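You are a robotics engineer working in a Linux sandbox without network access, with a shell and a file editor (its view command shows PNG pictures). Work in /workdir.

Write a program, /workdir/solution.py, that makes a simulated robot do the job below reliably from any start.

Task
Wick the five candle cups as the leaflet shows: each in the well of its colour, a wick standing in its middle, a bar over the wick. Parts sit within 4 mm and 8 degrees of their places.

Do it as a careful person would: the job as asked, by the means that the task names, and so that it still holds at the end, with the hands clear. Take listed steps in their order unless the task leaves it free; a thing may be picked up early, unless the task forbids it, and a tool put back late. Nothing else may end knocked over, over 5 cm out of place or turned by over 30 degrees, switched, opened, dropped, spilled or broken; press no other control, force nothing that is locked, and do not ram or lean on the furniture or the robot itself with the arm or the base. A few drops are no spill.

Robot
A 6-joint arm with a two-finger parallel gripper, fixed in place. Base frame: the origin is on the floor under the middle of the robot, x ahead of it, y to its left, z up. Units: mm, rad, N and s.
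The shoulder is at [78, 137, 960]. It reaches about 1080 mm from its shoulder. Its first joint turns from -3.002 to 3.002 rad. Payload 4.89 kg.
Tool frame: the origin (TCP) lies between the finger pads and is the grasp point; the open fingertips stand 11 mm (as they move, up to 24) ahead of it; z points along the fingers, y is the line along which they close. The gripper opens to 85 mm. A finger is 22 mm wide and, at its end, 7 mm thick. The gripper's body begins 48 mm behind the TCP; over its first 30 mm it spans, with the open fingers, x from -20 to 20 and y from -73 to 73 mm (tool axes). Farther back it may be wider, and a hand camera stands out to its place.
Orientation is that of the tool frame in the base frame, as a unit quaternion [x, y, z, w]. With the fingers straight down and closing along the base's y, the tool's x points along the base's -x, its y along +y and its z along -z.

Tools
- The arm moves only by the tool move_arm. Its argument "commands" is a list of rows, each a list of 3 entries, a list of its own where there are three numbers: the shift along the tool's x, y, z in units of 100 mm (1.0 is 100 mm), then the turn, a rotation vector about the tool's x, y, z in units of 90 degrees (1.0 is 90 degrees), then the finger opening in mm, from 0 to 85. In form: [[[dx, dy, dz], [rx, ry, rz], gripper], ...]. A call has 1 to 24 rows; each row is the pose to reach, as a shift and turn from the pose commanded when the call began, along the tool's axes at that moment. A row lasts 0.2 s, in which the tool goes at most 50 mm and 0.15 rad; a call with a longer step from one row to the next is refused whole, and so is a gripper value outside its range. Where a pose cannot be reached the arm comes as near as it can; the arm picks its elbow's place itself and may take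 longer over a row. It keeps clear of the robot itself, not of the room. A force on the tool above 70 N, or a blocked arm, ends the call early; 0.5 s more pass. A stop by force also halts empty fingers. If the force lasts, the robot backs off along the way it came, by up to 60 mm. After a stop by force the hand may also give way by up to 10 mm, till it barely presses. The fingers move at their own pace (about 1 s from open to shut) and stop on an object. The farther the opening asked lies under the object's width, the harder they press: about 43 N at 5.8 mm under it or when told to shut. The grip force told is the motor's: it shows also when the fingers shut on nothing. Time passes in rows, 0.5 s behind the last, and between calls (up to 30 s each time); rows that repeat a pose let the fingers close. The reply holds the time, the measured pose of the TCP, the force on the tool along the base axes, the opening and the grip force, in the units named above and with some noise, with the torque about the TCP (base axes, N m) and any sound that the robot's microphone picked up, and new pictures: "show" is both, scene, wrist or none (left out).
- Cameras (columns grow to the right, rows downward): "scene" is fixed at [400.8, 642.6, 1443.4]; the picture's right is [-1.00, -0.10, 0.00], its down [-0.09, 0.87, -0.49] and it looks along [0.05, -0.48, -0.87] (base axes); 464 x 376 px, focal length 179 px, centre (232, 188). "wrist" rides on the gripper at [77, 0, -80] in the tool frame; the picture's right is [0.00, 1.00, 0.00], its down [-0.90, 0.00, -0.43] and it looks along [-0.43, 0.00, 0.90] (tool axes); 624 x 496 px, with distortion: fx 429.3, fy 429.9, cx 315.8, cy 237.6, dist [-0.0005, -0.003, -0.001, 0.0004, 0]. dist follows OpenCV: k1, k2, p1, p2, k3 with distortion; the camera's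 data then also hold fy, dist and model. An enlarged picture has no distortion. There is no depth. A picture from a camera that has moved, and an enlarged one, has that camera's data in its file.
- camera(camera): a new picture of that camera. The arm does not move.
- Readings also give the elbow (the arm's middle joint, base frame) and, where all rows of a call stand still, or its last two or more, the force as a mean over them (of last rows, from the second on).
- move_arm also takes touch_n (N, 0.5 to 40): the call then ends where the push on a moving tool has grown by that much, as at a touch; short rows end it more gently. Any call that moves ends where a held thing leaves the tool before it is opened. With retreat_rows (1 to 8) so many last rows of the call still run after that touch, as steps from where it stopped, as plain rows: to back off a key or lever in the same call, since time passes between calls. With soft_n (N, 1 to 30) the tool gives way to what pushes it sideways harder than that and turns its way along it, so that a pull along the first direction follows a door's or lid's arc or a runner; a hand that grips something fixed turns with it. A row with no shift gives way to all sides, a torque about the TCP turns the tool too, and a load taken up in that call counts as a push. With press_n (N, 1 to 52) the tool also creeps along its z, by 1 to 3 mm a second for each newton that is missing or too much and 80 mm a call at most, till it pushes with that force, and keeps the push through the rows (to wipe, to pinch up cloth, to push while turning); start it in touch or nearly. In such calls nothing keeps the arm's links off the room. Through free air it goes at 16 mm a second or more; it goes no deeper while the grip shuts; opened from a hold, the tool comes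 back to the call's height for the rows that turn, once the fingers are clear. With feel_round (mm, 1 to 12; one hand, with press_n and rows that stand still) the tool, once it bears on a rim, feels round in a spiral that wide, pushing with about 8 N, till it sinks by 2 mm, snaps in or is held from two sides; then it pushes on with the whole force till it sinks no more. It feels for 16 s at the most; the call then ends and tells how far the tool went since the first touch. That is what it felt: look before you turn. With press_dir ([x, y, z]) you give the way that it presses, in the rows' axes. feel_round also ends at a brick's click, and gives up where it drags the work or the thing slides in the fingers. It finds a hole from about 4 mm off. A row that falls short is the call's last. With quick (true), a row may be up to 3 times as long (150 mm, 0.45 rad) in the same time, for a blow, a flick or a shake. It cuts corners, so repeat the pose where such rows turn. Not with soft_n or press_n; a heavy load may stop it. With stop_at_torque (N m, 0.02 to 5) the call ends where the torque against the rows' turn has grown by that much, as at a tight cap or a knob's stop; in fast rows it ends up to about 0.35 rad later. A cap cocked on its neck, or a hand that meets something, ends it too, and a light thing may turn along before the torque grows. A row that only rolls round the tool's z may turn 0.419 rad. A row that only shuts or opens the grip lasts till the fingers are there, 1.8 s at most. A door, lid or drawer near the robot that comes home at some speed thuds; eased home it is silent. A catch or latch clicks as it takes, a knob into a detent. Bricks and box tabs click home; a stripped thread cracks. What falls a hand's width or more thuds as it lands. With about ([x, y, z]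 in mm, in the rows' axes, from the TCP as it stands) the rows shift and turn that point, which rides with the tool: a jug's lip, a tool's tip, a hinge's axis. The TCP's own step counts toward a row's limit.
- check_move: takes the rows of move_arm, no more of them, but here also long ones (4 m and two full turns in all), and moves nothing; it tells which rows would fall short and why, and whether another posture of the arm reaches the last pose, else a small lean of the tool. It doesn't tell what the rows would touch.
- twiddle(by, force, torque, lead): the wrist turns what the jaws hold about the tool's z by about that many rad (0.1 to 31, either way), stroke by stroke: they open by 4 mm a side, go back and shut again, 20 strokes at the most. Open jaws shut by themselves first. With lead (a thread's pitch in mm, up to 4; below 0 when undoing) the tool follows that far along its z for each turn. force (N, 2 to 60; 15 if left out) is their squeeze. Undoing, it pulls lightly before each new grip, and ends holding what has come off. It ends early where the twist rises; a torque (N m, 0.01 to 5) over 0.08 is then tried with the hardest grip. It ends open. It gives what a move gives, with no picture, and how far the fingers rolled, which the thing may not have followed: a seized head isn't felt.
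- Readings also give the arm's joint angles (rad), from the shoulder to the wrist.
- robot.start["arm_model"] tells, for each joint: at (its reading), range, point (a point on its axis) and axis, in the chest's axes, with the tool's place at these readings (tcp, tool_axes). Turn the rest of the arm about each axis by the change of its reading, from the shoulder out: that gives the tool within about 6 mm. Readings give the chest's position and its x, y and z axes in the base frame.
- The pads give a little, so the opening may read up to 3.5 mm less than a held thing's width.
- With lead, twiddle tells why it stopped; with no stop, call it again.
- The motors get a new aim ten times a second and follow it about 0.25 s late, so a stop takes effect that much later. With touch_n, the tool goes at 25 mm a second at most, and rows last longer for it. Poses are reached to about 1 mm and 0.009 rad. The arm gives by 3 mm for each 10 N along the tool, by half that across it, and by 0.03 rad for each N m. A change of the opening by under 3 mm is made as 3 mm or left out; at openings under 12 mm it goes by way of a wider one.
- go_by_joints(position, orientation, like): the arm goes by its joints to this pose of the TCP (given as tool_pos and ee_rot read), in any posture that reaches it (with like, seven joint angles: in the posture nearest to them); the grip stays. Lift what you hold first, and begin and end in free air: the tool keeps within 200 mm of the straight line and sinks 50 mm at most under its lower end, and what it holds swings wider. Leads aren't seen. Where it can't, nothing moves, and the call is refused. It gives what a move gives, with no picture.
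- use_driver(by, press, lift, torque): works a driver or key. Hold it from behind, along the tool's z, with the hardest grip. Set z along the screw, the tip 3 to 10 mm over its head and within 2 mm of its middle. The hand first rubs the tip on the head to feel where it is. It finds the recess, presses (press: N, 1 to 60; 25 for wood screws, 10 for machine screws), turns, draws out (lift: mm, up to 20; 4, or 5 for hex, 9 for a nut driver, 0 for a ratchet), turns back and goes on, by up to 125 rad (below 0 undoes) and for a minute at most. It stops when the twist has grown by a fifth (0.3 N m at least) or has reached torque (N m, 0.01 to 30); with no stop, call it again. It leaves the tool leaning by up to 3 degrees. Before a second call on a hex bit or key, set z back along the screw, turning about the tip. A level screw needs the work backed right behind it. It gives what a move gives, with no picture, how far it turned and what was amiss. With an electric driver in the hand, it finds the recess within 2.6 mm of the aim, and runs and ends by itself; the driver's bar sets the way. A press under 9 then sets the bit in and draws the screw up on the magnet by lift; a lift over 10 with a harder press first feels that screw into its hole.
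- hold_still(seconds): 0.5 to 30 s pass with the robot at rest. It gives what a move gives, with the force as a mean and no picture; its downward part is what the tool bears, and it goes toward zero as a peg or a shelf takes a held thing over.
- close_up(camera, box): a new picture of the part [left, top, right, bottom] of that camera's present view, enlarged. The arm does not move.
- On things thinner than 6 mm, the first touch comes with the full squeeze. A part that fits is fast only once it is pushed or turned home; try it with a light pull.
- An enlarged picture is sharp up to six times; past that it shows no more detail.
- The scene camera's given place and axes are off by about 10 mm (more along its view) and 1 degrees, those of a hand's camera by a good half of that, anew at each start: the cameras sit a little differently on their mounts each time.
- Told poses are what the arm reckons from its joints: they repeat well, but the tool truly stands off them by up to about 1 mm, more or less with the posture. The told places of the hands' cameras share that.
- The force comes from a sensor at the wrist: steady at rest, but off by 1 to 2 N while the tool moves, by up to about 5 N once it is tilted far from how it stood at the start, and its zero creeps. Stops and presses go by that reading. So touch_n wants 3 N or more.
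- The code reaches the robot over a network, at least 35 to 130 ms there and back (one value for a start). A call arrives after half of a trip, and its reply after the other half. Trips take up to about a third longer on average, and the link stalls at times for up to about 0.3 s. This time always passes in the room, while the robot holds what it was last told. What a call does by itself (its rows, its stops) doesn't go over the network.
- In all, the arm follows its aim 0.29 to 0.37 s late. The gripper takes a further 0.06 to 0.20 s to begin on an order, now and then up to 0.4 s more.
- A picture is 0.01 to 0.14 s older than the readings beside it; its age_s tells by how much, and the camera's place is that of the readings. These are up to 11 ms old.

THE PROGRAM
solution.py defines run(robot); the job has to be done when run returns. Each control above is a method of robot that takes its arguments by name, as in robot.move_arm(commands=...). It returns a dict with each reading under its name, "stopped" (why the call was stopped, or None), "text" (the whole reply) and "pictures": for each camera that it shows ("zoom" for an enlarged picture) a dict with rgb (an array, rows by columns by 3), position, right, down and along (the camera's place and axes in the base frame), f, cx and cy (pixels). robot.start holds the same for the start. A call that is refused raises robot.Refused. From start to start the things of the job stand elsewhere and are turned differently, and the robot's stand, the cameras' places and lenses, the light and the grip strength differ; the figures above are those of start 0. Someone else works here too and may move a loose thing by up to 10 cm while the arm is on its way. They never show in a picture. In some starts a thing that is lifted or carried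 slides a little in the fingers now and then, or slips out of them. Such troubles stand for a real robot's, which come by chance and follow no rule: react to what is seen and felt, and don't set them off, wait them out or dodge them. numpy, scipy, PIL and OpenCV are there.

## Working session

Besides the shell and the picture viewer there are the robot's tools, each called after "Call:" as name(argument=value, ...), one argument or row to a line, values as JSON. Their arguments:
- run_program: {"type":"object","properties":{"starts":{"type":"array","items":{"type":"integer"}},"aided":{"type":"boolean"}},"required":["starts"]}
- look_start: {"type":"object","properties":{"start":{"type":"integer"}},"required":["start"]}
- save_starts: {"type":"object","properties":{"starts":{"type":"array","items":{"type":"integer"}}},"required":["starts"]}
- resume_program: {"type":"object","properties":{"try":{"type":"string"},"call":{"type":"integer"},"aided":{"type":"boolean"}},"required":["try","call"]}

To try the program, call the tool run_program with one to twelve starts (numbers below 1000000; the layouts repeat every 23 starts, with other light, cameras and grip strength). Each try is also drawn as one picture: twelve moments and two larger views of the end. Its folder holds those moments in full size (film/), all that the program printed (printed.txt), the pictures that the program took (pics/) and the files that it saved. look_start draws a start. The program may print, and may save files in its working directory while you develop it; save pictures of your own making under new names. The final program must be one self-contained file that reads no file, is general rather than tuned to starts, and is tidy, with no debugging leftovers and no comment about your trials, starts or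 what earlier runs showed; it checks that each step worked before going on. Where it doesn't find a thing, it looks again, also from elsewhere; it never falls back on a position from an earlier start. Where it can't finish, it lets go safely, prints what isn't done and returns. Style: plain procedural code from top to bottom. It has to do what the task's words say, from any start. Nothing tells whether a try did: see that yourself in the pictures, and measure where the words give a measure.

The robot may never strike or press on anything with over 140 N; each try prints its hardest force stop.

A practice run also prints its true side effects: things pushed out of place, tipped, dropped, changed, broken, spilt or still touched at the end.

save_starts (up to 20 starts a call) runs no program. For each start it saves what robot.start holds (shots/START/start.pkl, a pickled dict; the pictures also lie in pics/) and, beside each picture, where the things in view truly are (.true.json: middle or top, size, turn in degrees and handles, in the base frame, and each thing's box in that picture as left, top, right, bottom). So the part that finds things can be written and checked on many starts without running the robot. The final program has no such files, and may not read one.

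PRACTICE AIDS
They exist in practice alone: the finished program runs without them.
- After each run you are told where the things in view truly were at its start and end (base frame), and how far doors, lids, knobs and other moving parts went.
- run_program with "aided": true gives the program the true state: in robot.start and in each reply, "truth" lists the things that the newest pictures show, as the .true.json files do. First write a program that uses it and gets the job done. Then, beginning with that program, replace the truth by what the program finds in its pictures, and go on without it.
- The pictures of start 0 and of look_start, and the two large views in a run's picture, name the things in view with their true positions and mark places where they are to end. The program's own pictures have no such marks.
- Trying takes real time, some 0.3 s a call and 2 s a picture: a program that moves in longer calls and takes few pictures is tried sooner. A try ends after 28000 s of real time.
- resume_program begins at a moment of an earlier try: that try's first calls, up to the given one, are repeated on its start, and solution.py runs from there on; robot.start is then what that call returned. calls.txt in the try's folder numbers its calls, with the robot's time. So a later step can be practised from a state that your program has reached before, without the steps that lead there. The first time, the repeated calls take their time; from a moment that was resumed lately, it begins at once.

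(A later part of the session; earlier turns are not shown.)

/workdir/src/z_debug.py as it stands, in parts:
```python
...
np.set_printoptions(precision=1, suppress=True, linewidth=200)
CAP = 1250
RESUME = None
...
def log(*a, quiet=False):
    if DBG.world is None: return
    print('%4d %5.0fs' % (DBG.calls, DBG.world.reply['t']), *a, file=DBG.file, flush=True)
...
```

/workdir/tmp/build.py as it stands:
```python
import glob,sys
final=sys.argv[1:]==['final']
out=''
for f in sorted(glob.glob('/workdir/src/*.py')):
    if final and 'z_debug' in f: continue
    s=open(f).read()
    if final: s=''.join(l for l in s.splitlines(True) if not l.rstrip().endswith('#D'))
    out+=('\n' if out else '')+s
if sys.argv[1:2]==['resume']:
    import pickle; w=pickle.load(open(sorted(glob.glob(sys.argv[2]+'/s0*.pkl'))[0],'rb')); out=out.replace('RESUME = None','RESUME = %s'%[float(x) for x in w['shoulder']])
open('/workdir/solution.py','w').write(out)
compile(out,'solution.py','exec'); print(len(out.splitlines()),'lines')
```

Call:
run_program(
  starts=[149,150,151,152,153,154,155,156,157,158,159,160],
)

```text
start 149: the program ran to its end; ended at 528 s after 212 calls; force stops 0; side effects: none; picture: runs/030_start149/film.png
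truly, at the start (base frame, mm): pouring jig middle [129.0, 669.0, 762.0], turned 0.0 degrees; candle cup middle [75.0, 516.0, 776.0], turned -134.0 degrees; tabbed wick middle [287.0, 367.0, 780.0], turned 119.0 degrees; centring bar middle [380.0, 556.0, 763.0], turned 0.0 degrees; candle cup middle [32.0, 427.0, 776.0], turned 162.0 degrees; tabbed wick middle [370.0, 443.0, 789.0], turned 0.0 degrees; centring bar middle [480.0, 556.0, 763.0], turned 0.0 degrees; candle cup middle [-129.0, 600.0, 776.0], turned 36.0 degrees; tabbed wick middle [430.0, 443.0, 789.0], turned 0.0 degrees; centring bar middle [380.0, 606.0, 763.0], turned 0.0 degrees; candle cup middle [-28.0, 509.0, 776.0], turned -130.0 degrees; tabbed wick middle [340.0, 498.0, 789.0], turned 0.0 degrees; centring bar middle [529.0, 683.0, 755.0], turned -103.0 degrees; candle cup middle [-247.0, 438.0, 776.0], turned -125.0 degrees; tabbed wick middle [400.0, 498.0, 789.0], turned 0.0 degrees; centring bar middle [446.0, 709.0, 753.0], turned -43.0 degrees
truly, at the end (base frame, mm): pouring jig middle [129.0, 669.0, 762.0], turned 0.0 degrees; candle cup middle [-14.0, 675.0, 790.0], turned -124.0 degrees; tabbed wick middle [273.0, 678.0, 809.0], turned 139.0 degrees; centring bar middle [58.0, 676.0, 820.0], turned 90.0 degrees; candle cup middle [58.0, 676.0, 790.0], turned -167.0 degrees; tabbed wick middle [129.0, 677.0, 809.0], turned 30.0 degrees; centring bar middle [130.0, 676.0, 820.0], turned 90.0 degrees; candle cup middle [130.0, 677.0, 790.0], turned 47.0 degrees; tabbed wick middle [202.0, 677.0, 809.0], turned 28.0 degrees; centring bar middle [-14.0, 675.0, 820.0], turned 90.0 degrees; candle cup middle [202.0, 676.0, 790.0], turned -121.0 degrees; tabbed wick middle [-14.0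, 676.0, 809.0], turned 42.0 degrees; centring bar middle [274.0, 677.0, 820.0], turned -90.0 degrees; candle cup middle [274.0, 677.0, 790.0], turned -135.0 degrees; tabbed wick middle [57.0, 676.0, 809.0], turned 40.0 degrees; centring bar middle [202.0, 677.0, 820.0], turned -91.0 degrees
Looking again: a cup isn't where it was
Looking again: stopped in row 7: the held thing left the tool; the commanded pose is now the measured one
Looking again: stopped in row 4: the held thing left the tool; the commanded pose is now the measured one
end t=528 undone []

start 150: the program ran to its end; ended at 508 s after 201 calls; force stops 0; side effects: none; picture: runs/030_start150/film.png
truly, at the start (base frame, mm): pouring jig middle [255.0, 684.0, 762.0], turned 0.0 degrees; candle cup middle [146.0, 492.0, 776.0], turned 50.0 degrees; tabbed wick middle [430.0, 375.0, 746.0], turned 172.0 degrees; centring bar middle [505.0, 570.0, 763.0], turned 0.0 degrees; candle cup middle [235.0, 521.0, 776.0], turned 17.0 degrees; tabbed wick middle [495.0, 457.0, 789.0], turned 0.0 degrees; centring bar middle [634.0, 566.0, 761.0], turned -142.0 degrees; candle cup middle [-85.0, 649.0, 776.0], turned -164.0 degrees; tabbed wick middle [555.0, 457.0, 789.0], turned 0.0 degrees; centring bar middle [505.0, 620.0, 763.0], turned 0.0 degrees; candle cup middle [-89.0, 500.0, 776.0], turned 126.0 degrees; tabbed wick middle [465.0, 512.0, 789.0], turned 0.0 degrees; centring bar middle [629.0, 697.0, 758.0], turned 174.0 degrees; candle cup middle [-14.0, 599.0, 776.0], turned 179.0 degrees; tabbed wick middle [540.0, 498.0, 789.0], turned 88.0 degrees; centring bar middle [573.0, 740.0, 751.0], turned -13.0 degrees
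truly, at the end (base frame, mm): pouring jig middle [255.0, 684.0, 762.0], turned 0.0 degrees; candle cup middle [112.0, 693.0, 790.0], turned 60.0 degrees; tabbed wick middle [400.0, 692.0, 809.0], turned 14.0 degrees; centring bar middle [184.0, 693.0, 820.0], turned 90.0 degrees; candle cup middle [184.0, 692.0, 790.0], turned 57.0 degrees; tabbed wick middle [184.0, 693.0, 809.0], turned 40.0 degrees; centring bar middle [256.0, 691.0, 820.0], turned -90.0 degrees; candle cup middle [255.0, 692.0, 790.0], turned -155.0 degrees; tabbed wick middle [328.0, 693.0, 809.0], turned 30.0 degrees; centring bar middle [112.0, 693.0, 820.0], turned 90.0 degrees; candle cup middle [328.0, 692.0, 790.0], turned 59.0 degrees; tabbed wick middle [111.0, 693.0, 809.0], turned 40.0 degrees; centring bar middle [328.0, 692.0, 820.0], turned -91.0 degrees; candle cup middle [399.0, 692.0, 790.0], turned 118.0 degrees; tabbed wick middle [256.0, 692.0, 809.0], turned 117.0 degrees; centring bar middle [399.0, 693.0, 820.0], turned -90.0 degrees
end t=508 undone []

start 151: the program ran to its end; ended at 442 s after 189 calls; force stops 0; side effects: none; picture: runs/030_start151/film.png
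truly, at the start (base frame, mm): pouring jig middle [264.0, 763.0, 762.0], turned 1.0 degrees; candle cup middle [-75.0, 654.0, 776.0], turned -22.0 degrees; tabbed wick middle [464.0, 461.0, 780.0], turned 127.0 degrees; centring bar middle [517.0, 656.0, 763.0], turned 1.0 degrees; candle cup middle [259.0, 580.0, 776.0], turned 52.0 degrees; tabbed wick middle [510.0, 542.0, 789.0], turned 1.0 degrees; centring bar middle [617.0, 658.0, 763.0], turned 1.0 degrees; candle cup middle [7.0, 647.0, 776.0], turned -102.0 degrees; tabbed wick middle [570.0, 544.0, 789.0], turned 1.0 degrees; centring bar middle [516.0, 706.0, 763.0], turned 1.0 degrees; candle cup middle [-72.0, 562.0, 776.0], turned -168.0 degrees; tabbed wick middle [479.0, 597.0, 789.0], turned 1.0 degrees; centring bar middle [661.0, 733.0, 755.0], turned -64.0 degrees; candle cup middle [70.0, 554.0, 776.0], turned 1.0 degrees; tabbed wick middle [539.0, 609.0, 789.0], turned -32.0 degrees; centring bar middle [597.0, 812.0, 753.0], turned -47.0 degrees
truly, at the end (base frame, mm): pouring jig middle [264.0, 763.0, 762.0], turned 1.0 degrees; candle cup middle [121.0, 767.0, 790.0], turned -40.0 degrees; tabbed wick middle [406.0, 775.0, 809.0], turned -138.0 degrees; centring bar middle [193.0, 769.0, 820.0], turned 92.0 degrees; candle cup middle [193.0, 769.0, 790.0], turned 93.0 degrees; tabbed wick middle [264.0, 772.0, 809.0], turned 21.0 degrees; centring bar middle [265.0, 772.0, 820.0], turned 91.0 degrees; candle cup middle [265.0, 771.0, 790.0], turned -80.0 degrees; tabbed wick middle [335.0, 773.0, 809.0], turned 51.0 degrees; centring bar middle [120.0, 767.0, 820.0], turned 92.0 degrees; candle cup middle [336.0, 773.0, 790.0], turned 124.0 degrees; tabbed wick middle [120.0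, 767.0, 809.0], turned 31.0 degrees; centring bar middle [407.0, 775.0, 820.0], turned -89.0 degrees; candle cup middle [407.0, 774.0, 790.0], turned -48.0 degrees; tabbed wick middle [193.0, 769.0, 809.0], turned 0.0 degrees; centring bar middle [336.0, 773.0, 820.0], turned -89.0 degrees
end t=442 undone []

start 152: the program ran to its end; ended at 504 s after 207 calls; force stops 0; side effects: none; picture: runs/030_start152/film.png
truly, at the start (base frame, mm): pouring jig middle [105.0, 684.0, 762.0], turned 0.0 degrees; candle cup middle [-262.0, 466.0, 776.0], turned 76.0 degrees; tabbed wick middle [182.0, 398.0, 780.0], turned -126.0 degrees; centring bar middle [285.0, 563.0, 755.0], turned 44.0 degrees; candle cup middle [-20.0, 466.0, 776.0], turned 157.0 degrees; tabbed wick middle [345.0, 457.0, 789.0], turned 0.0 degrees; centring bar middle [482.0, 593.0, 762.0], turned 3.0 degrees; candle cup middle [85.0, 537.0, 776.0], turned -177.0 degrees; tabbed wick middle [405.0, 457.0, 789.0], turned 0.0 degrees; centring bar middle [355.0, 620.0, 763.0], turned 0.0 degrees; candle cup middle [-176.0, 416.0, 772.0], turned 8.0 degrees; tabbed wick middle [315.0, 512.0, 789.0], turned 0.0 degrees; centring bar middle [461.0, 732.0, 752.0], turned -129.0 degrees; candle cup middle [107.0, 468.0, 776.0], turned -178.0 degrees; tabbed wick middle [375.0, 512.0, 789.0], turned 0.0 degrees; centring bar middle [341.0, 700.0, 757.0], turned -162.0 degrees
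truly, at the end (base frame, mm): pouring jig middle [105.0, 684.0, 762.0], turned 0.0 degrees; candle cup middle [-39.0, 692.0, 790.0], turned 52.0 degrees; tabbed wick middle [249.0, 693.0, 809.0], turned -115.0 degrees; centring bar middle [32.0, 692.0, 820.0], turned 90.0 degrees; candle cup middle [33.0, 692.0, 790.0], turned 177.0 degrees; tabbed wick middle [105.0, 692.0, 809.0], turned 40.0 degrees; centring bar middle [106.0, 692.0, 820.0], turned 90.0 degrees; candle cup middle [106.0, 692.0, 790.0], turned -147.0 degrees; tabbed wick middle [177.0, 692.0, 809.0], turned 30.0 degrees; centring bar middle [-39.0, 692.0, 820.0], turned 90.0 degrees; candle cup middle [177.0, 692.0, 790.0], turned 7.0 degrees; tabbed wick middle [-40.0, 692.0, 809.0], turned 42.0 degrees; centring bar middle [178.0, 693.0, 820.0], turned -90.0 degrees; candle cup middle [250.0, 692.0, 790.0], turned -148.0 degrees; tabbed wick middle [32.0, 692.0, 809.0], turned 40.0 degrees; centring bar middle [249.0, 692.0, 820.0], turned 90.0 degrees
Looking again: stopped in row 6: the held thing left the tool; the commanded pose is now the measured one
end t=504 undone []

start 153: the program ran to its end; ended at 468 s after 193 calls; force stops 0; side effects: none; picture: runs/030_start153/film.png
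truly, at the start (base frame, mm): pouring jig middle [255.0, 684.0, 762.0], turned 0.0 degrees; candle cup middle [-124.0, 571.0, 776.0], turned 68.0 degrees; tabbed wick middle [469.0, 382.0, 780.0], turned -104.0 degrees; centring bar middle [480.0, 561.0, 762.0], turned -148.0 degrees; candle cup middle [139.0, 559.0, 776.0], turned -137.0 degrees; tabbed wick middle [495.0, 457.0, 789.0], turned 0.0 degrees; centring bar middle [605.0, 570.0, 763.0], turned 0.0 degrees; candle cup middle [60.0, 570.0, 776.0], turned 0.0 degrees; tabbed wick middle [555.0, 457.0, 789.0], turned 0.0 degrees; centring bar middle [576.0, 717.0, 755.0], turned 23.0 degrees; candle cup middle [-95.0, 441.0, 776.0], turned -95.0 degrees; tabbed wick middle [465.0, 512.0, 789.0], turned 0.0 degrees; centring bar middle [605.0, 620.0, 763.0], turned 0.0 degrees; candle cup middle [-32.0, 553.0, 776.0], turned -94.0 degrees; tabbed wick middle [525.0, 512.0, 789.0], turned 0.0 degrees; centring bar middle [571.0, 667.0, 761.0], turned 164.0 degrees
truly, at the end (base frame, mm): pouring jig middle [255.0, 684.0, 762.0], turned 0.0 degrees; candle cup middle [111.0, 692.0, 790.0], turned 39.0 degrees; tabbed wick middle [399.0, 693.0, 809.0], turned -84.0 degrees; centring bar middle [111.0, 692.0, 820.0], turned -90.0 degrees; candle cup middle [183.0, 692.0, 790.0], turned -119.0 degrees; tabbed wick middle [256.0, 692.0, 809.0], turned 31.0 degrees; centring bar middle [327.0, 692.0, 820.0], turned 90.0 degrees; candle cup middle [256.0, 692.0, 790.0], turned 20.0 degrees; tabbed wick middle [327.0, 693.0, 809.0], turned 31.0 degrees; centring bar middle [399.0, 693.0, 820.0], turned 90.0 degrees; candle cup middle [327.0, 692.0, 790.0], turned -165.0 degrees; tabbed wick middle [111.0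, 693.0, 809.0], turned 39.0 degrees; centring bar middle [255.0, 692.0, 820.0], turned 90.0 degrees; candle cup middle [399.0, 692.0, 790.0], turned -153.0 degrees; tabbed wick middle [183.0, 693.0, 809.0], turned 28.0 degrees; centring bar middle [184.0, 693.0, 820.0], turned 88.0 degrees
end t=468 undone []

start 154: the program ran to its end; ended at 528 s after 224 calls; force stops 0; side effects: none; picture: runs/030_start154/film.png
truly, at the start (base frame, mm): pouring jig middle [256.0, 671.0, 762.0], turned -1.0 degrees; candle cup middle [-41.0, 601.0, 776.0], turned -139.0 degrees; centring bar middle [477.0, 567.0, 761.0], turned -148.0 degrees; candle cup middle [81.0, 559.0, 776.0], turned 52.0 degrees; tabbed wick middle [493.0, 442.0, 789.0], turned -1.0 degrees; centring bar middle [604.0, 554.0, 763.0], turned -1.0 degrees; candle cup middle [-117.0, 455.0, 776.0], turned 117.0 degrees; tabbed wick middle [580.0, 440.0, 789.0], turned -18.0 degrees; centring bar middle [506.0, 691.0, 755.0], turned -169.0 degrees; candle cup middle [175.0, 517.0, 776.0], turned 33.0 degrees; tabbed wick middle [464.0, 497.0, 789.0], turned -1.0 degrees; centring bar middle [593.0, 664.0, 763.0], turned 121.0 degrees; candle cup middle [306.0, 468.0, 776.0], turned -43.0 degrees; tabbed wick middle [524.0, 496.0, 789.0], turned -1.0 degrees; centring bar middle [505.0, 655.0, 763.0], turned -1.0 degrees; candle board middle [255.0, 572.0, 750.0], turned -1.0 degrees
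truly, at the end (base frame, mm): pouring jig middle [256.0, 671.0, 762.0], turned -1.0 degrees; candle cup middle [112.0, 680.0, 790.0], turned -160.0 degrees; tabbed wick middle [327.0, 679.0, 809.0], turned -9.0 degrees; centring bar middle [185.0, 681.0, 820.0], turned -89.0 degrees; candle cup middle [184.0, 680.0, 790.0], turned 83.0 degrees; tabbed wick middle [184.0, 681.0, 809.0], turned 39.0 degrees; centring bar middle [400.0, 679.0, 820.0], turned 90.0 degrees; candle cup middle [256.0, 679.0, 790.0], turned 126.0 degrees; tabbed wick middle [256.0, 680.0, 809.0], turned 11.0 degrees; centring bar middle [256.0, 679.0, 820.0], turned -91.0 degrees; candle cup middle [328.0, 678.0, 790.0], turned -8.0 degrees; tabbed wick middle [400.0, 679.0, 809.0], turned -112.0 degrees; centring bar middle [326.0, 678.0, 820.0], turned 89.0 degrees; candle cup middle [399.0, 679.0, 790.0], turned -72.0 degrees; tabbed wick middle [112.0, 680.0, 809.0], turned 48.0 degrees; centring bar middle [113.0, 679.0, 820.0], turned 90.0 degrees
Looking again: stopped in row 5: the held thing left the tool; the commanded pose is now the measured one
Looking again: a cup isn't where it was
Looking again: stopped in row 5: the held thing left the tool; the commanded pose is now the measured one
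end t=528 undone []

start 155: the program ran to its end; ended at 586 s after 222 calls; force stops 0; side effects: none; picture: runs/030_start155/film.png
truly, at the start (base frame, mm): pouring jig middle [354.0, 675.0, 762.0], turned 0.0 degrees; candle cup middle [165.0, 459.0, 776.0], turned -79.0 degrees; tabbed wick middle [416.0, 429.0, 789.0], turned -94.0 degrees; centring bar middle [534.0, 575.0, 755.0], turned 124.0 degrees; candle cup middle [377.0, 506.0, 776.0], turned 101.0 degrees; tabbed wick middle [593.0, 447.0, 789.0], turned 0.0 degrees; centring bar middle [683.0, 542.0, 762.0], turned -10.0 degrees; candle cup middle [40.0, 524.0, 776.0], turned 82.0 degrees; tabbed wick middle [653.0, 446.0, 789.0], turned 0.0 degrees; centring bar middle [626.0, 606.0, 763.0], turned -4.0 degrees; candle cup middle [24.0, 437.0, 776.0], turned -33.0 degrees; tabbed wick middle [564.0, 502.0, 789.0], turned 0.0 degrees; centring bar middle [704.0, 609.0, 763.0], turned 0.0 degrees; candle cup middle [-3.0, 600.0, 776.0], turned 21.0 degrees; tabbed wick middle [624.0, 501.0, 789.0], turned 0.0 degrees; centring bar middle [653.0, 704.0, 755.0], turned 13.0 degrees
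truly, at the end (base frame, mm): pouring jig middle [354.0, 675.0, 762.0], turned 0.0 degrees; candle cup middle [210.0, 682.0, 790.0], turned -69.0 degrees; tabbed wick middle [210.0, 682.0, 809.0], turned -64.0 degrees; centring bar middle [211.0, 681.0, 820.0], turned 89.0 degrees; candle cup middle [283.0, 682.0, 790.0], turned 160.0 degrees; tabbed wick middle [426.0, 682.0, 809.0], turned 20.0 degrees; centring bar middle [354.0, 681.0, 820.0], turned 91.0 degrees; candle cup middle [354.0, 682.0, 790.0], turned 22.0 degrees; tabbed wick middle [497.0, 683.0, 809.0], turned 29.0 degrees; centring bar middle [497.0, 682.0, 820.0], turned 90.0 degrees; candle cup middle [426.0, 682.0, 790.0], turned -92.0 degrees; tabbed wick middle [283.0, 682.0, 809.0], turned 29.0 degrees; centring bar middle [283.0, 681.0, 820.0], turned 89.0 degrees; candle cup middle [497.0, 682.0, 790.0], turned -39.0 degrees; tabbed wick middle [353.0, 682.0, 809.0], turned 29.0 degrees; centring bar middle [427.0, 681.0, 820.0], turned -89.0 degrees
Looking again: a bar isn't where it was
Looking again: a bar isn't where it was
end t=586 undone []

start 156: the program ran to its end; ended at 466 s after 199 calls; force stops 0; side effects: none; picture: runs/030_start156/film.png
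truly, at the start (base frame, mm): pouring jig middle [255.0, 684.0, 762.0], turned 0.0 degrees; candle cup middle [17.0, 580.0, 776.0], turned 94.0 degrees; tabbed wick middle [419.0, 462.0, 789.0], turned 60.0 degrees; centring bar middle [505.0, 570.0, 763.0], turned 0.0 degrees; candle cup middle [114.0, 536.0, 776.0], turned -111.0 degrees; tabbed wick middle [495.0, 457.0, 789.0], turned 0.0 degrees; centring bar middle [631.0, 596.0, 762.0], turned 38.0 degrees; candle cup middle [240.0, 515.0, 776.0], turned -115.0 degrees; tabbed wick middle [555.0, 457.0, 789.0], turned 0.0 degrees; centring bar middle [528.0, 726.0, 753.0], turned 144.0 degrees; candle cup middle [-39.0, 422.0, 774.0], turned 19.0 degrees; tabbed wick middle [465.0, 512.0, 789.0], turned 0.0 degrees; centring bar middle [597.0, 723.0, 753.0], turned -125.0 degrees; candle cup middle [-114.0, 523.0, 776.0], turned -129.0 degrees; tabbed wick middle [525.0, 512.0, 789.0], turned 0.0 degrees; centring bar middle [505.0, 670.0, 763.0], turned 0.0 degrees
truly, at the end (base frame, mm): pouring jig middle [255.0, 684.0, 762.0], turned 0.0 degrees; candle cup middle [112.0, 691.0, 790.0], turned 84.0 degrees; tabbed wick middle [183.0, 693.0, 809.0], turned 89.0 degrees; centring bar middle [183.0, 692.0, 820.0], turned 90.0 degrees; candle cup middle [183.0, 692.0, 790.0], turned -81.0 degrees; tabbed wick middle [328.0, 692.0, 809.0], turned 30.0 degrees; centring bar middle [256.0, 692.0, 820.0], turned 90.0 degrees; candle cup middle [255.0, 692.0, 790.0], turned -75.0 degrees; tabbed wick middle [398.0, 692.0, 809.0], turned -7.0 degrees; centring bar middle [398.0, 691.0, 820.0], turned 90.0 degrees; candle cup middle [328.0, 691.0, 790.0], turned -31.0 degrees; tabbed wick middle [111.0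, 692.0, 809.0], turned 40.0 degrees; centring bar middle [328.0, 692.0, 820.0], turned -90.0 degrees; candle cup middle [399.0, 692.0, 790.0], turned 161.0 degrees; tabbed wick middle [255.0, 692.0, 809.0], turned 20.0 degrees; centring bar middle [111.0, 691.0, 820.0], turned 90.0 degrees
end t=466 undone []

start 157: the program ran to its end; ended at 472 s after 203 calls; force stops 0; side effects: none; picture: runs/030_start157/film.png
truly, at the start (base frame, mm): pouring jig middle [105.0, 684.0, 762.0], turned 0.0 degrees; candle cup middle [-204.0, 600.0, 776.0], turned 97.0 degrees; tabbed wick middle [272.0, 384.0, 746.0], turned 178.0 degrees; centring bar middle [355.0, 570.0, 763.0], turned 0.0 degrees; candle cup middle [145.0, 473.0, 776.0], turned 16.0 degrees; tabbed wick middle [343.0, 466.0, 789.0], turned 173.0 degrees; centring bar middle [455.0, 570.0, 763.0], turned 0.0 degrees; candle cup middle [-283.0, 514.0, 776.0], turned -131.0 degrees; tabbed wick middle [405.0, 457.0, 789.0], turned 0.0 degrees; centring bar middle [355.0, 620.0, 763.0], turned 0.0 degrees; candle cup middle [-18.0, 567.0, 776.0], turned -88.0 degrees; tabbed wick middle [315.0, 512.0, 789.0], turned 0.0 degrees; centring bar middle [483.0, 701.0, 761.0], turned -143.0 degrees; candle cup middle [54.0, 421.0, 773.0], turned 38.0 degrees; tabbed wick middle [375.0, 512.0, 789.0], turned 0.0 degrees; centring bar middle [397.0, 680.0, 755.0], turned -80.0 degrees
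truly, at the end (base frame, mm): pouring jig middle [105.0, 684.0, 762.0], turned 0.0 degrees; candle cup middle [-38.0, 691.0, 790.0], turned 87.0 degrees; tabbed wick middle [250.0, 693.0, 809.0], turned -43.0 degrees; centring bar middle [34.0, 692.0, 820.0], turned 90.0 degrees; candle cup middle [34.0, 692.0, 790.0], turned 56.0 degrees; tabbed wick middle [105.0, 692.0, 809.0], turned -146.0 degrees; centring bar middle [177.0, 692.0, 820.0], turned 90.0 degrees; candle cup middle [105.0, 691.0, 790.0], turned -142.0 degrees; tabbed wick middle [177.0, 692.0, 809.0], turned 27.0 degrees; centring bar middle [-38.0, 691.0, 820.0], turned 90.0 degrees; candle cup middle [177.0, 692.0, 790.0], turned -68.0 degrees; tabbed wick middle [-39.0, 691.0, 809.0], turned 41.0 degrees; centring bar middle [249.0, 693.0, 820.0], turned -89.0 degrees; candle cup middle [249.0, 693.0, 790.0], turned -9.0 degrees; tabbed wick middle [34.0, 691.0, 809.0], turned 40.0 degrees; centring bar middle [106.0, 691.0, 820.0], turned 90.0 degrees
end t=472 undone []

start 158: the program ran to its end; ended at 480 s after 201 calls; force stops 0; side effects: none; picture: runs/030_start158/film.png
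truly, at the start (base frame, mm): pouring jig middle [405.0, 684.0, 762.0], turned 0.0 degrees; candle cup middle [44.0, 420.0, 773.0], turned -130.0 degrees; tabbed wick middle [572.0, 378.0, 746.0], turned -4.0 degrees; centring bar middle [655.0, 570.0, 763.0], turned 0.0 degrees; candle cup middle [126.0, 523.0, 776.0], turned -173.0 degrees; tabbed wick middle [645.0, 457.0, 789.0], turned 0.0 degrees; centring bar middle [755.0, 570.0, 763.0], turned 0.0 degrees; candle cup middle [46.0, 639.0, 776.0], turned -100.0 degrees; tabbed wick middle [705.0, 457.0, 789.0], turned 0.0 degrees; centring bar middle [685.0, 607.0, 761.0], turned 17.0 degrees; candle cup middle [45.0, 544.0, 776.0], turned 121.0 degrees; tabbed wick middle [615.0, 512.0, 789.0], turned 0.0 degrees; centring bar middle [795.0, 683.0, 760.0], turned -14.0 degrees; candle cup middle [380.0, 514.0, 776.0], turned -59.0 degrees; tabbed wick middle [675.0, 512.0, 789.0], turned 0.0 degrees; centring bar middle [717.0, 690.0, 755.0], turned 91.0 degrees
truly, at the end (base frame, mm): pouring jig middle [405.0, 684.0, 762.0], turned 0.0 degrees; candle cup middle [261.0, 693.0, 790.0], turned -129.0 degrees; tabbed wick middle [549.0, 692.0, 809.0], turned -94.0 degrees; centring bar middle [262.0, 693.0, 820.0], turned 90.0 degrees; candle cup middle [334.0, 692.0, 790.0], turned 136.0 degrees; tabbed wick middle [404.0, 693.0, 809.0], turned 20.0 degrees; centring bar middle [404.0, 692.0, 820.0], turned 90.0 degrees; candle cup middle [404.0, 692.0, 790.0], turned -160.0 degrees; tabbed wick middle [477.0, 692.0, 809.0], turned 31.0 degrees; centring bar middle [335.0, 692.0, 820.0], turned 89.0 degrees; candle cup middle [477.0, 692.0, 790.0], turned 61.0 degrees; tabbed wick middle [261.0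, 694.0, 809.0], turned 30.0 degrees; centring bar middle [550.0, 691.0, 820.0], turned 90.0 degrees; candle cup middle [548.0, 692.0, 790.0], turned -79.0 degrees; tabbed wick middle [334.0, 693.0, 809.0], turned 30.0 degrees; centring bar middle [478.0, 692.0, 820.0], turned 90.0 degrees
end t=480 undone []

start 159: the program ran to its end; ended at 460 s after 197 calls; force stops 0; side effects: none; picture: runs/030_start159/film.png
truly, at the start (base frame, mm): pouring jig middle [305.0, 734.0, 762.0], turned 0.0 degrees; candle cup middle [111.0, 601.0, 776.0], turned -16.0 degrees; tabbed wick middle [459.0, 460.0, 780.0], turned 142.0 degrees; centring bar middle [529.0, 638.0, 762.0], turned 15.0 degrees; candle cup middle [211.0, 608.0, 776.0], turned 114.0 degrees; tabbed wick middle [545.0, 507.0, 789.0], turned 0.0 degrees; centring bar middle [655.0, 620.0, 763.0], turned 0.0 degrees; candle cup middle [-56.0, 617.0, 776.0], turned 43.0 degrees; tabbed wick middle [605.0, 507.0, 789.0], turned 0.0 degrees; centring bar middle [561.0, 777.0, 755.0], turned 19.0 degrees; candle cup middle [303.0, 550.0, 776.0], turned 144.0 degrees; tabbed wick middle [515.0, 562.0, 789.0], turned 0.0 degrees; centring bar middle [648.0, 756.0, 755.0], turned 106.0 degrees; candle cup middle [22.0, 500.0, 776.0], turned 114.0 degrees; tabbed wick middle [575.0, 562.0, 789.0], turned 0.0 degrees; centring bar middle [555.0, 720.0, 763.0], turned 0.0 degrees
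truly, at the end (base frame, mm): pouring jig middle [305.0, 734.0, 762.0], turned 0.0 degrees; candle cup middle [161.0, 741.0, 790.0], turned -16.0 degrees; tabbed wick middle [449.0, 743.0, 809.0], turned -156.0 degrees; centring bar middle [233.0, 742.0, 820.0], turned 90.0 degrees; candle cup middle [233.0, 741.0, 790.0], turned 154.0 degrees; tabbed wick middle [306.0, 742.0, 809.0], turned 30.0 degrees; centring bar middle [377.0, 742.0, 820.0], turned 90.0 degrees; candle cup middle [306.0, 742.0, 790.0], turned 53.0 degrees; tabbed wick middle [377.0, 742.0, 809.0], turned 30.0 degrees; centring bar middle [305.0, 741.0, 820.0], turned -90.0 degrees; candle cup middle [377.0, 742.0, 790.0], turned 114.0 degrees; tabbed wick middle [161.0, 742.0, 809.0], turned 30.0 degrees; centring bar middle [448.0, 742.0, 820.0], turned 90.0 degrees; candle cup middle [449.0, 742.0, 790.0], turned 54.0 degrees; tabbed wick middle [233.0, 742.0, 809.0], turned 30.0 degrees; centring bar middle [162.0, 742.0, 820.0], turned 90.0 degrees
end t=460 undone []

start 160: the program ran to its end; ended at 500 s after 206 calls; force stops 0; side effects: none; picture: runs/030_start160/film.png
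truly, at the start (base frame, mm): pouring jig middle [391.0, 730.0, 762.0], turned 0.0 degrees; candle cup middle [6.0, 581.0, 776.0], turned -60.0 degrees; tabbed wick middle [528.0, 516.0, 789.0], turned -129.0 degrees; centring bar middle [640.0, 614.0, 763.0], turned 0.0 degrees; candle cup middle [367.0, 571.0, 776.0], turned 139.0 degrees; tabbed wick middle [629.0, 501.0, 789.0], turned 0.0 degrees; centring bar middle [740.0, 613.0, 763.0], turned 0.0 degrees; candle cup middle [186.0, 635.0, 776.0], turned -38.0 degrees; tabbed wick middle [689.0, 501.0, 789.0], turned 0.0 degrees; centring bar middle [640.0, 664.0, 763.0], turned 0.0 degrees; candle cup middle [281.0, 544.0, 776.0], turned -123.0 degrees; tabbed wick middle [599.0, 556.0, 789.0], turned 0.0 degrees; centring bar middle [740.0, 663.0, 763.0], turned 0.0 degrees; candle cup middle [26.0, 676.0, 776.0], turned -86.0 degrees; tabbed wick middle [659.0, 556.0, 789.0], turned 0.0 degrees; centring bar middle [679.0, 745.0, 757.0], turned -10.0 degrees
truly, at the end (base frame, mm): pouring jig middle [391.0, 730.0, 762.0], turned 0.0 degrees; candle cup middle [247.0, 739.0, 790.0], turned -110.0 degrees; tabbed wick middle [246.0, 740.0, 809.0], turned -100.0 degrees; centring bar middle [316.0, 739.0, 820.0], turned 90.0 degrees; candle cup middle [318.0, 739.0, 790.0], turned 97.0 degrees; tabbed wick middle [462.0, 739.0, 809.0], turned 79.0 degrees; centring bar middle [462.0, 738.0, 820.0], turned 90.0 degrees; candle cup middle [390.0, 738.0, 790.0], turned -89.0 degrees; tabbed wick middle [533.0, 737.0, 809.0], turned 119.0 degrees; centring bar middle [247.0, 739.0, 820.0], turned 89.0 degrees; candle cup middle [463.0, 738.0, 790.0], turned -154.0 degrees; tabbed wick middle [317.0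, 740.0, 809.0], turned 30.0 degrees; centring bar middle [390.0, 738.0, 820.0], turned 90.0 degrees; candle cup middle [534.0, 737.0, 790.0], turned -147.0 degrees; tabbed wick middle [390.0, 739.0, 809.0], turned 29.0 degrees; centring bar middle [533.0, 737.0, 820.0], turned -91.0 degrees
Looking again: a cup isn't where it was
end t=500 undone []
```

```bash
cd /workdir; ls runs/030_start160 | grep -v '^d0\|^s0'; grep -v ' stock \|parts:\|in cup\|   well\|mouth vote' runs/030_start160/log.txt | cut -c1-170 | grep -A8 "pick bar \[" | grep -v "^--" | head -50; echo; grep -v ' stock \|parts:\|in cup\|   well\|mouth vote' runs/030_start155/log.txt | cut -c1-170 | grep -B3 -A2 "TROUBLE"
```

```text
calls.txt
film
film.png
log.txt
pics
printed.txt
solution.py
 134   327s pick bar [639.8 664.2 763.2] tilt 0 -> well 0 0 cost 4 grip 16/34 lean 0 askew [0. 0. 0.]
 135   332s     pick bar mark 0.71 d [-0.9  0.6 -0.1] rot [-0.   0.7 -0. ] 
 138   335s   grip missed -0.4 gap 16.0 force 28 None
 140   342s     hold bar mark 0.64 d [ 0.   0.7 -1. ] rot [-0.3 -0.3  0.1] 
 140   342s     target cup mark 0.70 d [ 0.6 -1.   0. ] rot [ 0.  0. -0.] 
 140   342s     target wick mark 0.72 d [-0.1  0.1 -0. ] rot [ 0. -0. -0.] 
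 142   346s   put missed -0.0 off [ 0.1 -0.1] force [-0.6, 0.0, 0.6] stopped in row 3: the force on the tool 
 145   351s     left bar mark 0.70 d [ 0.8 -1.1 -0. ] rot [-0.   0.  -0.1] 
 145   351s pick bar [639.4 614.5 762.5] tilt 0 -> well 1 1 cost 2 grip 16/34 lean 0 askew [0. 0. 0.]
 146   356s     pick bar mark 0.70 d [-0.6  0.3  0.1] rot [-0.  -0.1 -0. ] 
 149   360s   grip missed 0.1 gap 16.0 force 24 None
 150   366s     hold bar mark 0.70 d [ 0.1  0.1 -1.2] rot [-0.  -0.7 -0.4] 
 150   366s     target cup mark 0.70 d [-0.9 -0.7  0. ] rot [0. 0. 0.] 
 150   366s     target wick mark 0.75 d [-0.2 -0.4 -0. ] rot [-0. -0.  0.] 
 152   370s   put missed -0.4 off [-0.9  0.1] force [0.2, -0.2, 0.0] stopped in row 3: the force on the tool 
 155   375s     left bar mark 0.69 d [-2.1 -0.2 -0. ] rot [0.  0.  0.1] 
 155   375s pick bar [678.6 745.2 757.2] tilt 89 -> well 2 None cost 39 grip 8/26 lean 15 askew [15.  0.  0.]
 157   383s     pick bar mark 0.65 d [-0.6  0.2 -0.1] rot [-0.   0.1  0.3] 
 160   386s   grip missed 0.9 gap 8.4 force 39 None
 161   392s     hold bar mark 0.00 d [ 0.4  0.5 -0.3] rot [-3.8 -0.1  0.1] 
 167   406s pick bar [740.4 664.1 762.2] tilt 0 -> well 2 2 cost 11 grip 16/34 lean 15 askew [ 0. -0.  0.]
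 168   412s     pick bar mark 0.62 d [-1.2  0.1  0. ] rot [0.  0.6 0.6] 
 171   415s   grip missed 0.3 gap 16.0 force 25 None
 173   422s     hold bar mark 0.68 d [ 0.   0.9 -1. ] rot [-0.8 -0.5 -0.5] 
 173   422s     target cup mark 0.63 d [-0.7 -0.9 -0. ] rot [-0.  0.  0.] 
 173   422s     target wick mark 0.77 d [-0.3 -0.8  0. ] rot [-0.  0.  0.] 
 175   426s   put missed -0.8 off [0.3 0.5] force [-0.4, -1.0, 0.4] stopped in row 3: the force on the tool 
 178   431s     left bar mark 0.75 d [-0.2 -1.7 -0. ] rot [0.  0.1 0.1] 
 178   431s pick bar [739.6 613.8 762.6] tilt 0 -> well 3 3 cost 6 grip 16/34 lean 15 askew [ 0. -0.  0.]
 180   438s     pick bar mark 0.67 d [-1.2  0.2  0. ] rot [-0.   1.   0.3] 
 183   441s   grip missed -0.2 gap 16.0 force 28 None
 185   448s     hold bar mark 0.69 d [-0.   0.6 -2.7] rot [-0.2 -0.1  0. ] 
 185   448s     target cup mark 0.68 d [-0.4 -0.2 -0. ] rot [0. 0. 0.] 
 185   448s     target wick mark 0.75 d [-1.1 -0.7  0. ] rot [ 0.  0. -0.] 
 187   453s   put missed -0.4 off [0.3 0.4] force [0.0, -1.0, 0.7] stopped in row 3: the force on the tool 
 190   457s     left bar mark 0.78 d [-0.1  0.1 -0. ] rot [ 0.  0. -0.] 
 190   457s pick bar [478.7 547.3 756.6] tilt 89 -> well 4 4 cost 62 grip 66/84 lean 44 askew [0. 0. 0.]
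 191   465s     pick bar mark 0.82 d [-0.1  0.1 -0.9] rot [-0.1 -0.1 -0. ] 
 194   469s   grip missed 0.1 gap 65.9 force 23 None
 196   476s     hold bar mark 0.90 d [ 2.4 -0.1 -1.9] rot [ 3.5 -0.9  0.1] 
 196   476s     target cup mark 0.84 d [-0.  -0.3 -0. ] rot [ 0. -0.  0.] 
 196   476s     target wick mark 0.99 d [-0.3  0.4  0. ] rot [ 0.1 -0.1 -0. ] 
 198   481s   put missed 0.2 off [-0.2  0.2] force [-0.5, -0.1, -0.8] stopped in row 3: the force on the tool 
 201   485s     left bar mark 0.81 d [-0.8  0.2 -0. ] rot [ 0. -0. -0.] 
 206   500s END undone [] cpu 70 MB 310

 125   298s     left wick mark 0.86 d [-1.2  0.8 -0. ] rot [ 0.  -0.   0.3] 
 129   308s pick bar [625.8 606.8 763.2] tilt 13 -> well 0 0 cost 7 grip 16/34 lean 1 askew [ 0. -0.  0.]
 130   314s     pick bar mark 0.21 d [-3.  -1.7  0.1] rot [-0.6  2.2 -2.9] 
 130   314s TROUBLE [625.7 608.2 815.9] a bar isn't where it was
 134   322s pick bar [534.3 575.5 755.2] tilt 0 -> well 0 0 cost 0 grip 16/34 lean 0 askew [0. 0. 0.]
 135   337s     pick bar mark 0.75 d [ 0.1 -0.1  0. ] rot [0.  0.1 0. ] 
--
 189   459s     left bar mark 0.67 d [ 0.7 -1.8  0. ] rot [-0.   0.2  0.3] 
 189   459s pick bar [441.8 490.7 757.1] tilt 174 -> well 4 None cost 51 grip 66/84 lean 45 askew [-0.  0.  0.]
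 190   469s     pick bar mark 0.37 d [-0.3 -4.8 -0.1] rot [ 0.2 -2.1 -2. ] 
 190   469s TROUBLE [446.1 481.3 802.3] a bar isn't where it was
 194   479s pick bar [442.2 491.4 754.7] tilt 179 -> well 4 None cost 53 grip 66/84 lean 45 askew [0. 0. 0.]
 196   493s     pick bar mark 0.86 d [ 0.  -0.4  0.5] rot [ 0.   1.  -0.2] 
```

```bash
cd /workdir; python - <<'E'
import glob,re,numpy as np
for kind in ('cup','wick','bar'):
    D=[]
    for f in glob.glob('runs/02[4-9]_start*/log.txt')+glob.glob('runs/03*_start*/log.txt'):
        for l in open(f):
            m=re.search(r'left %s mark (\S+) d \[(.*?)\] rot \[(.*?)\]'%kind,l)
            if m: D.append([float(m[1])]+[float(x) for x in m[2].split()]+[float(x) for x in m[3].split()])
    D=np.array(D); r=np.linalg.norm(D[:,1:4],axis=1)
    print(kind,len(D),'mean',D[r<4,1:4].mean(0).round(2),'sd',D[r<4,1:4].std(0).round(2),'r pct',np.percentile(r,[50,90,97,99,100]).round(1),'mark pct',np.percentile(D[:,0],[0,2,10,50]).round(2))
    print(np.sort(r)[-8:].round(1))
E
```

```text
cup 224 mean [ 0.01 -0.36  0.  ] sd [0.5  0.46 0.  ] r pct [0.6 1.1 1.3 1.5 1.7] mark pct [0.65 0.69 0.71 0.76]
[1.3 1.3 1.4 1.4 1.4 1.6 1.7 1.7]
wick 219 mean [-0.19  0.55  0.  ] sd [0.74 0.72 0.05] r pct [0.9 1.8 2.5 2.9 3.1] mark pct [0.77 0.78 0.81 0.85]
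[2.4 2.6 2.7 2.8 2.9 2.9 3.  3.1]
bar 225 mean [0.06 0.18 0.  ] sd [0.8  0.83 0.05] r pct [0.9 1.8 2.3 2.6 3.2] mark pct [0.57 0.59 0.64 0.72]
[2.2 2.5 2.5 2.6 2.6 2.6 2.7 3.2]
```

```bash
cd /workdir; python - <<'E'
import glob,re,numpy as np
for kind in ('wick','bar'):
    for f in sorted(glob.glob('runs/02[4-9]_start*/log.txt')+glob.glob('runs/03*_start*/log.txt')):
        L=open(f).read().splitlines()
        for i,l in enumerate(L):
            m=re.search(r'left %s mark (\S+) d \[(.*?)\] rot \[(.*?)\]'%kind,l)
            if m and np.linalg.norm([float(x) for x in m[2].split()])>2.55:
                p=[x for x in L[:i] if ' pick %s ['%kind in x][-1]
                print(f[5:17],l[:80],'|',p[p.index('->'):][:45])
E
```

```text
024_start111  114   279s     left wick mark 0.85 d [1.2 2.6 0. ] rot [-0.  0. -0.]  | -> well 3 3 cost 0 grip 3/21 lean 0
025_start112   86   221s     left wick mark 0.90 d [1.8 1.8 0.5] rot [ 3.7 -2.4  0. ]  | -> well 0 0 cost 0 grip 3/21 lean 0 askew [0.
025_start137   80   222s     left wick mark 0.82 d [0.4 3.  0. ] rot [-0.  -0.   0.5]  | -> well 0 0 cost 0 grip 3/21 lean 0 askew [0.
026_start140  125   299s     left wick mark 0.85 d [1.6 2.4 0. ] rot [-0.   0.  -0.3]  | -> well 4 4 cost 0 grip 3/21 lean 0 askew [0.
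026_start141   97   246s     left wick mark 0.80 d [1.4 2.8 0. ] rot [-0.   0.   0.1]  | -> well 1 1 cost 0 grip 3/21 lean 0 askew [0.
026_start141  130   313s     left wick mark 0.84 d [0.5 2.8 0. ] rot [-0.  -0.   0.1]  | -> well 4 4 cost 0 grip 3/21 lean 0 askew [0.
030_start150  138   350s     left wick mark 0.83 d [1.5 2.3 0. ] rot [-0.   0.   0.1]  | -> well 4 4 cost 0 grip 3/21 lean 0 askew [0.
025_start92/  212   540s     left bar mark 0.80 d [-0.7  2.5  0. ] rot [-0.  -0.   0.3]  | -> well 2 2 cost 24 grip 16/34 lean 30 askew 
026_start135  217   537s     left bar mark 0.82 d [2.2 2.3 0.2] rot [-0.2  0.3 -1.1]  | -> well 4 4 cost 39 grip 16/45 lean 27 askew 
026_start145  194   470s     left bar mark 0.74 d [-0.9  2.4  0. ] rot [-0.  -0.1  0.1]  | -> well 3 3 cost 24 grip 16/34 lean 24 askew 
026_start148  188   432s     left bar mark 0.72 d [-0.6  2.6  0. ] rot [ 0.  -0.1 -0. ]  | -> well 3 3 cost 23 grip 16/34 lean 25 askew 
030_start153  153   377s     left bar mark 0.85 d [ 2.2  1.3 -0. ] rot [-7.  -2.1 -1.3]  | -> well 1 1 cost 9 grip 16/34 lean 23 askew [
```

```bash
cd /workdir; sed -i 's/^CAP = 1250/CAP = 1700/' src/z_debug.py; python tmp/build.py
```

```text
1953 lines
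```

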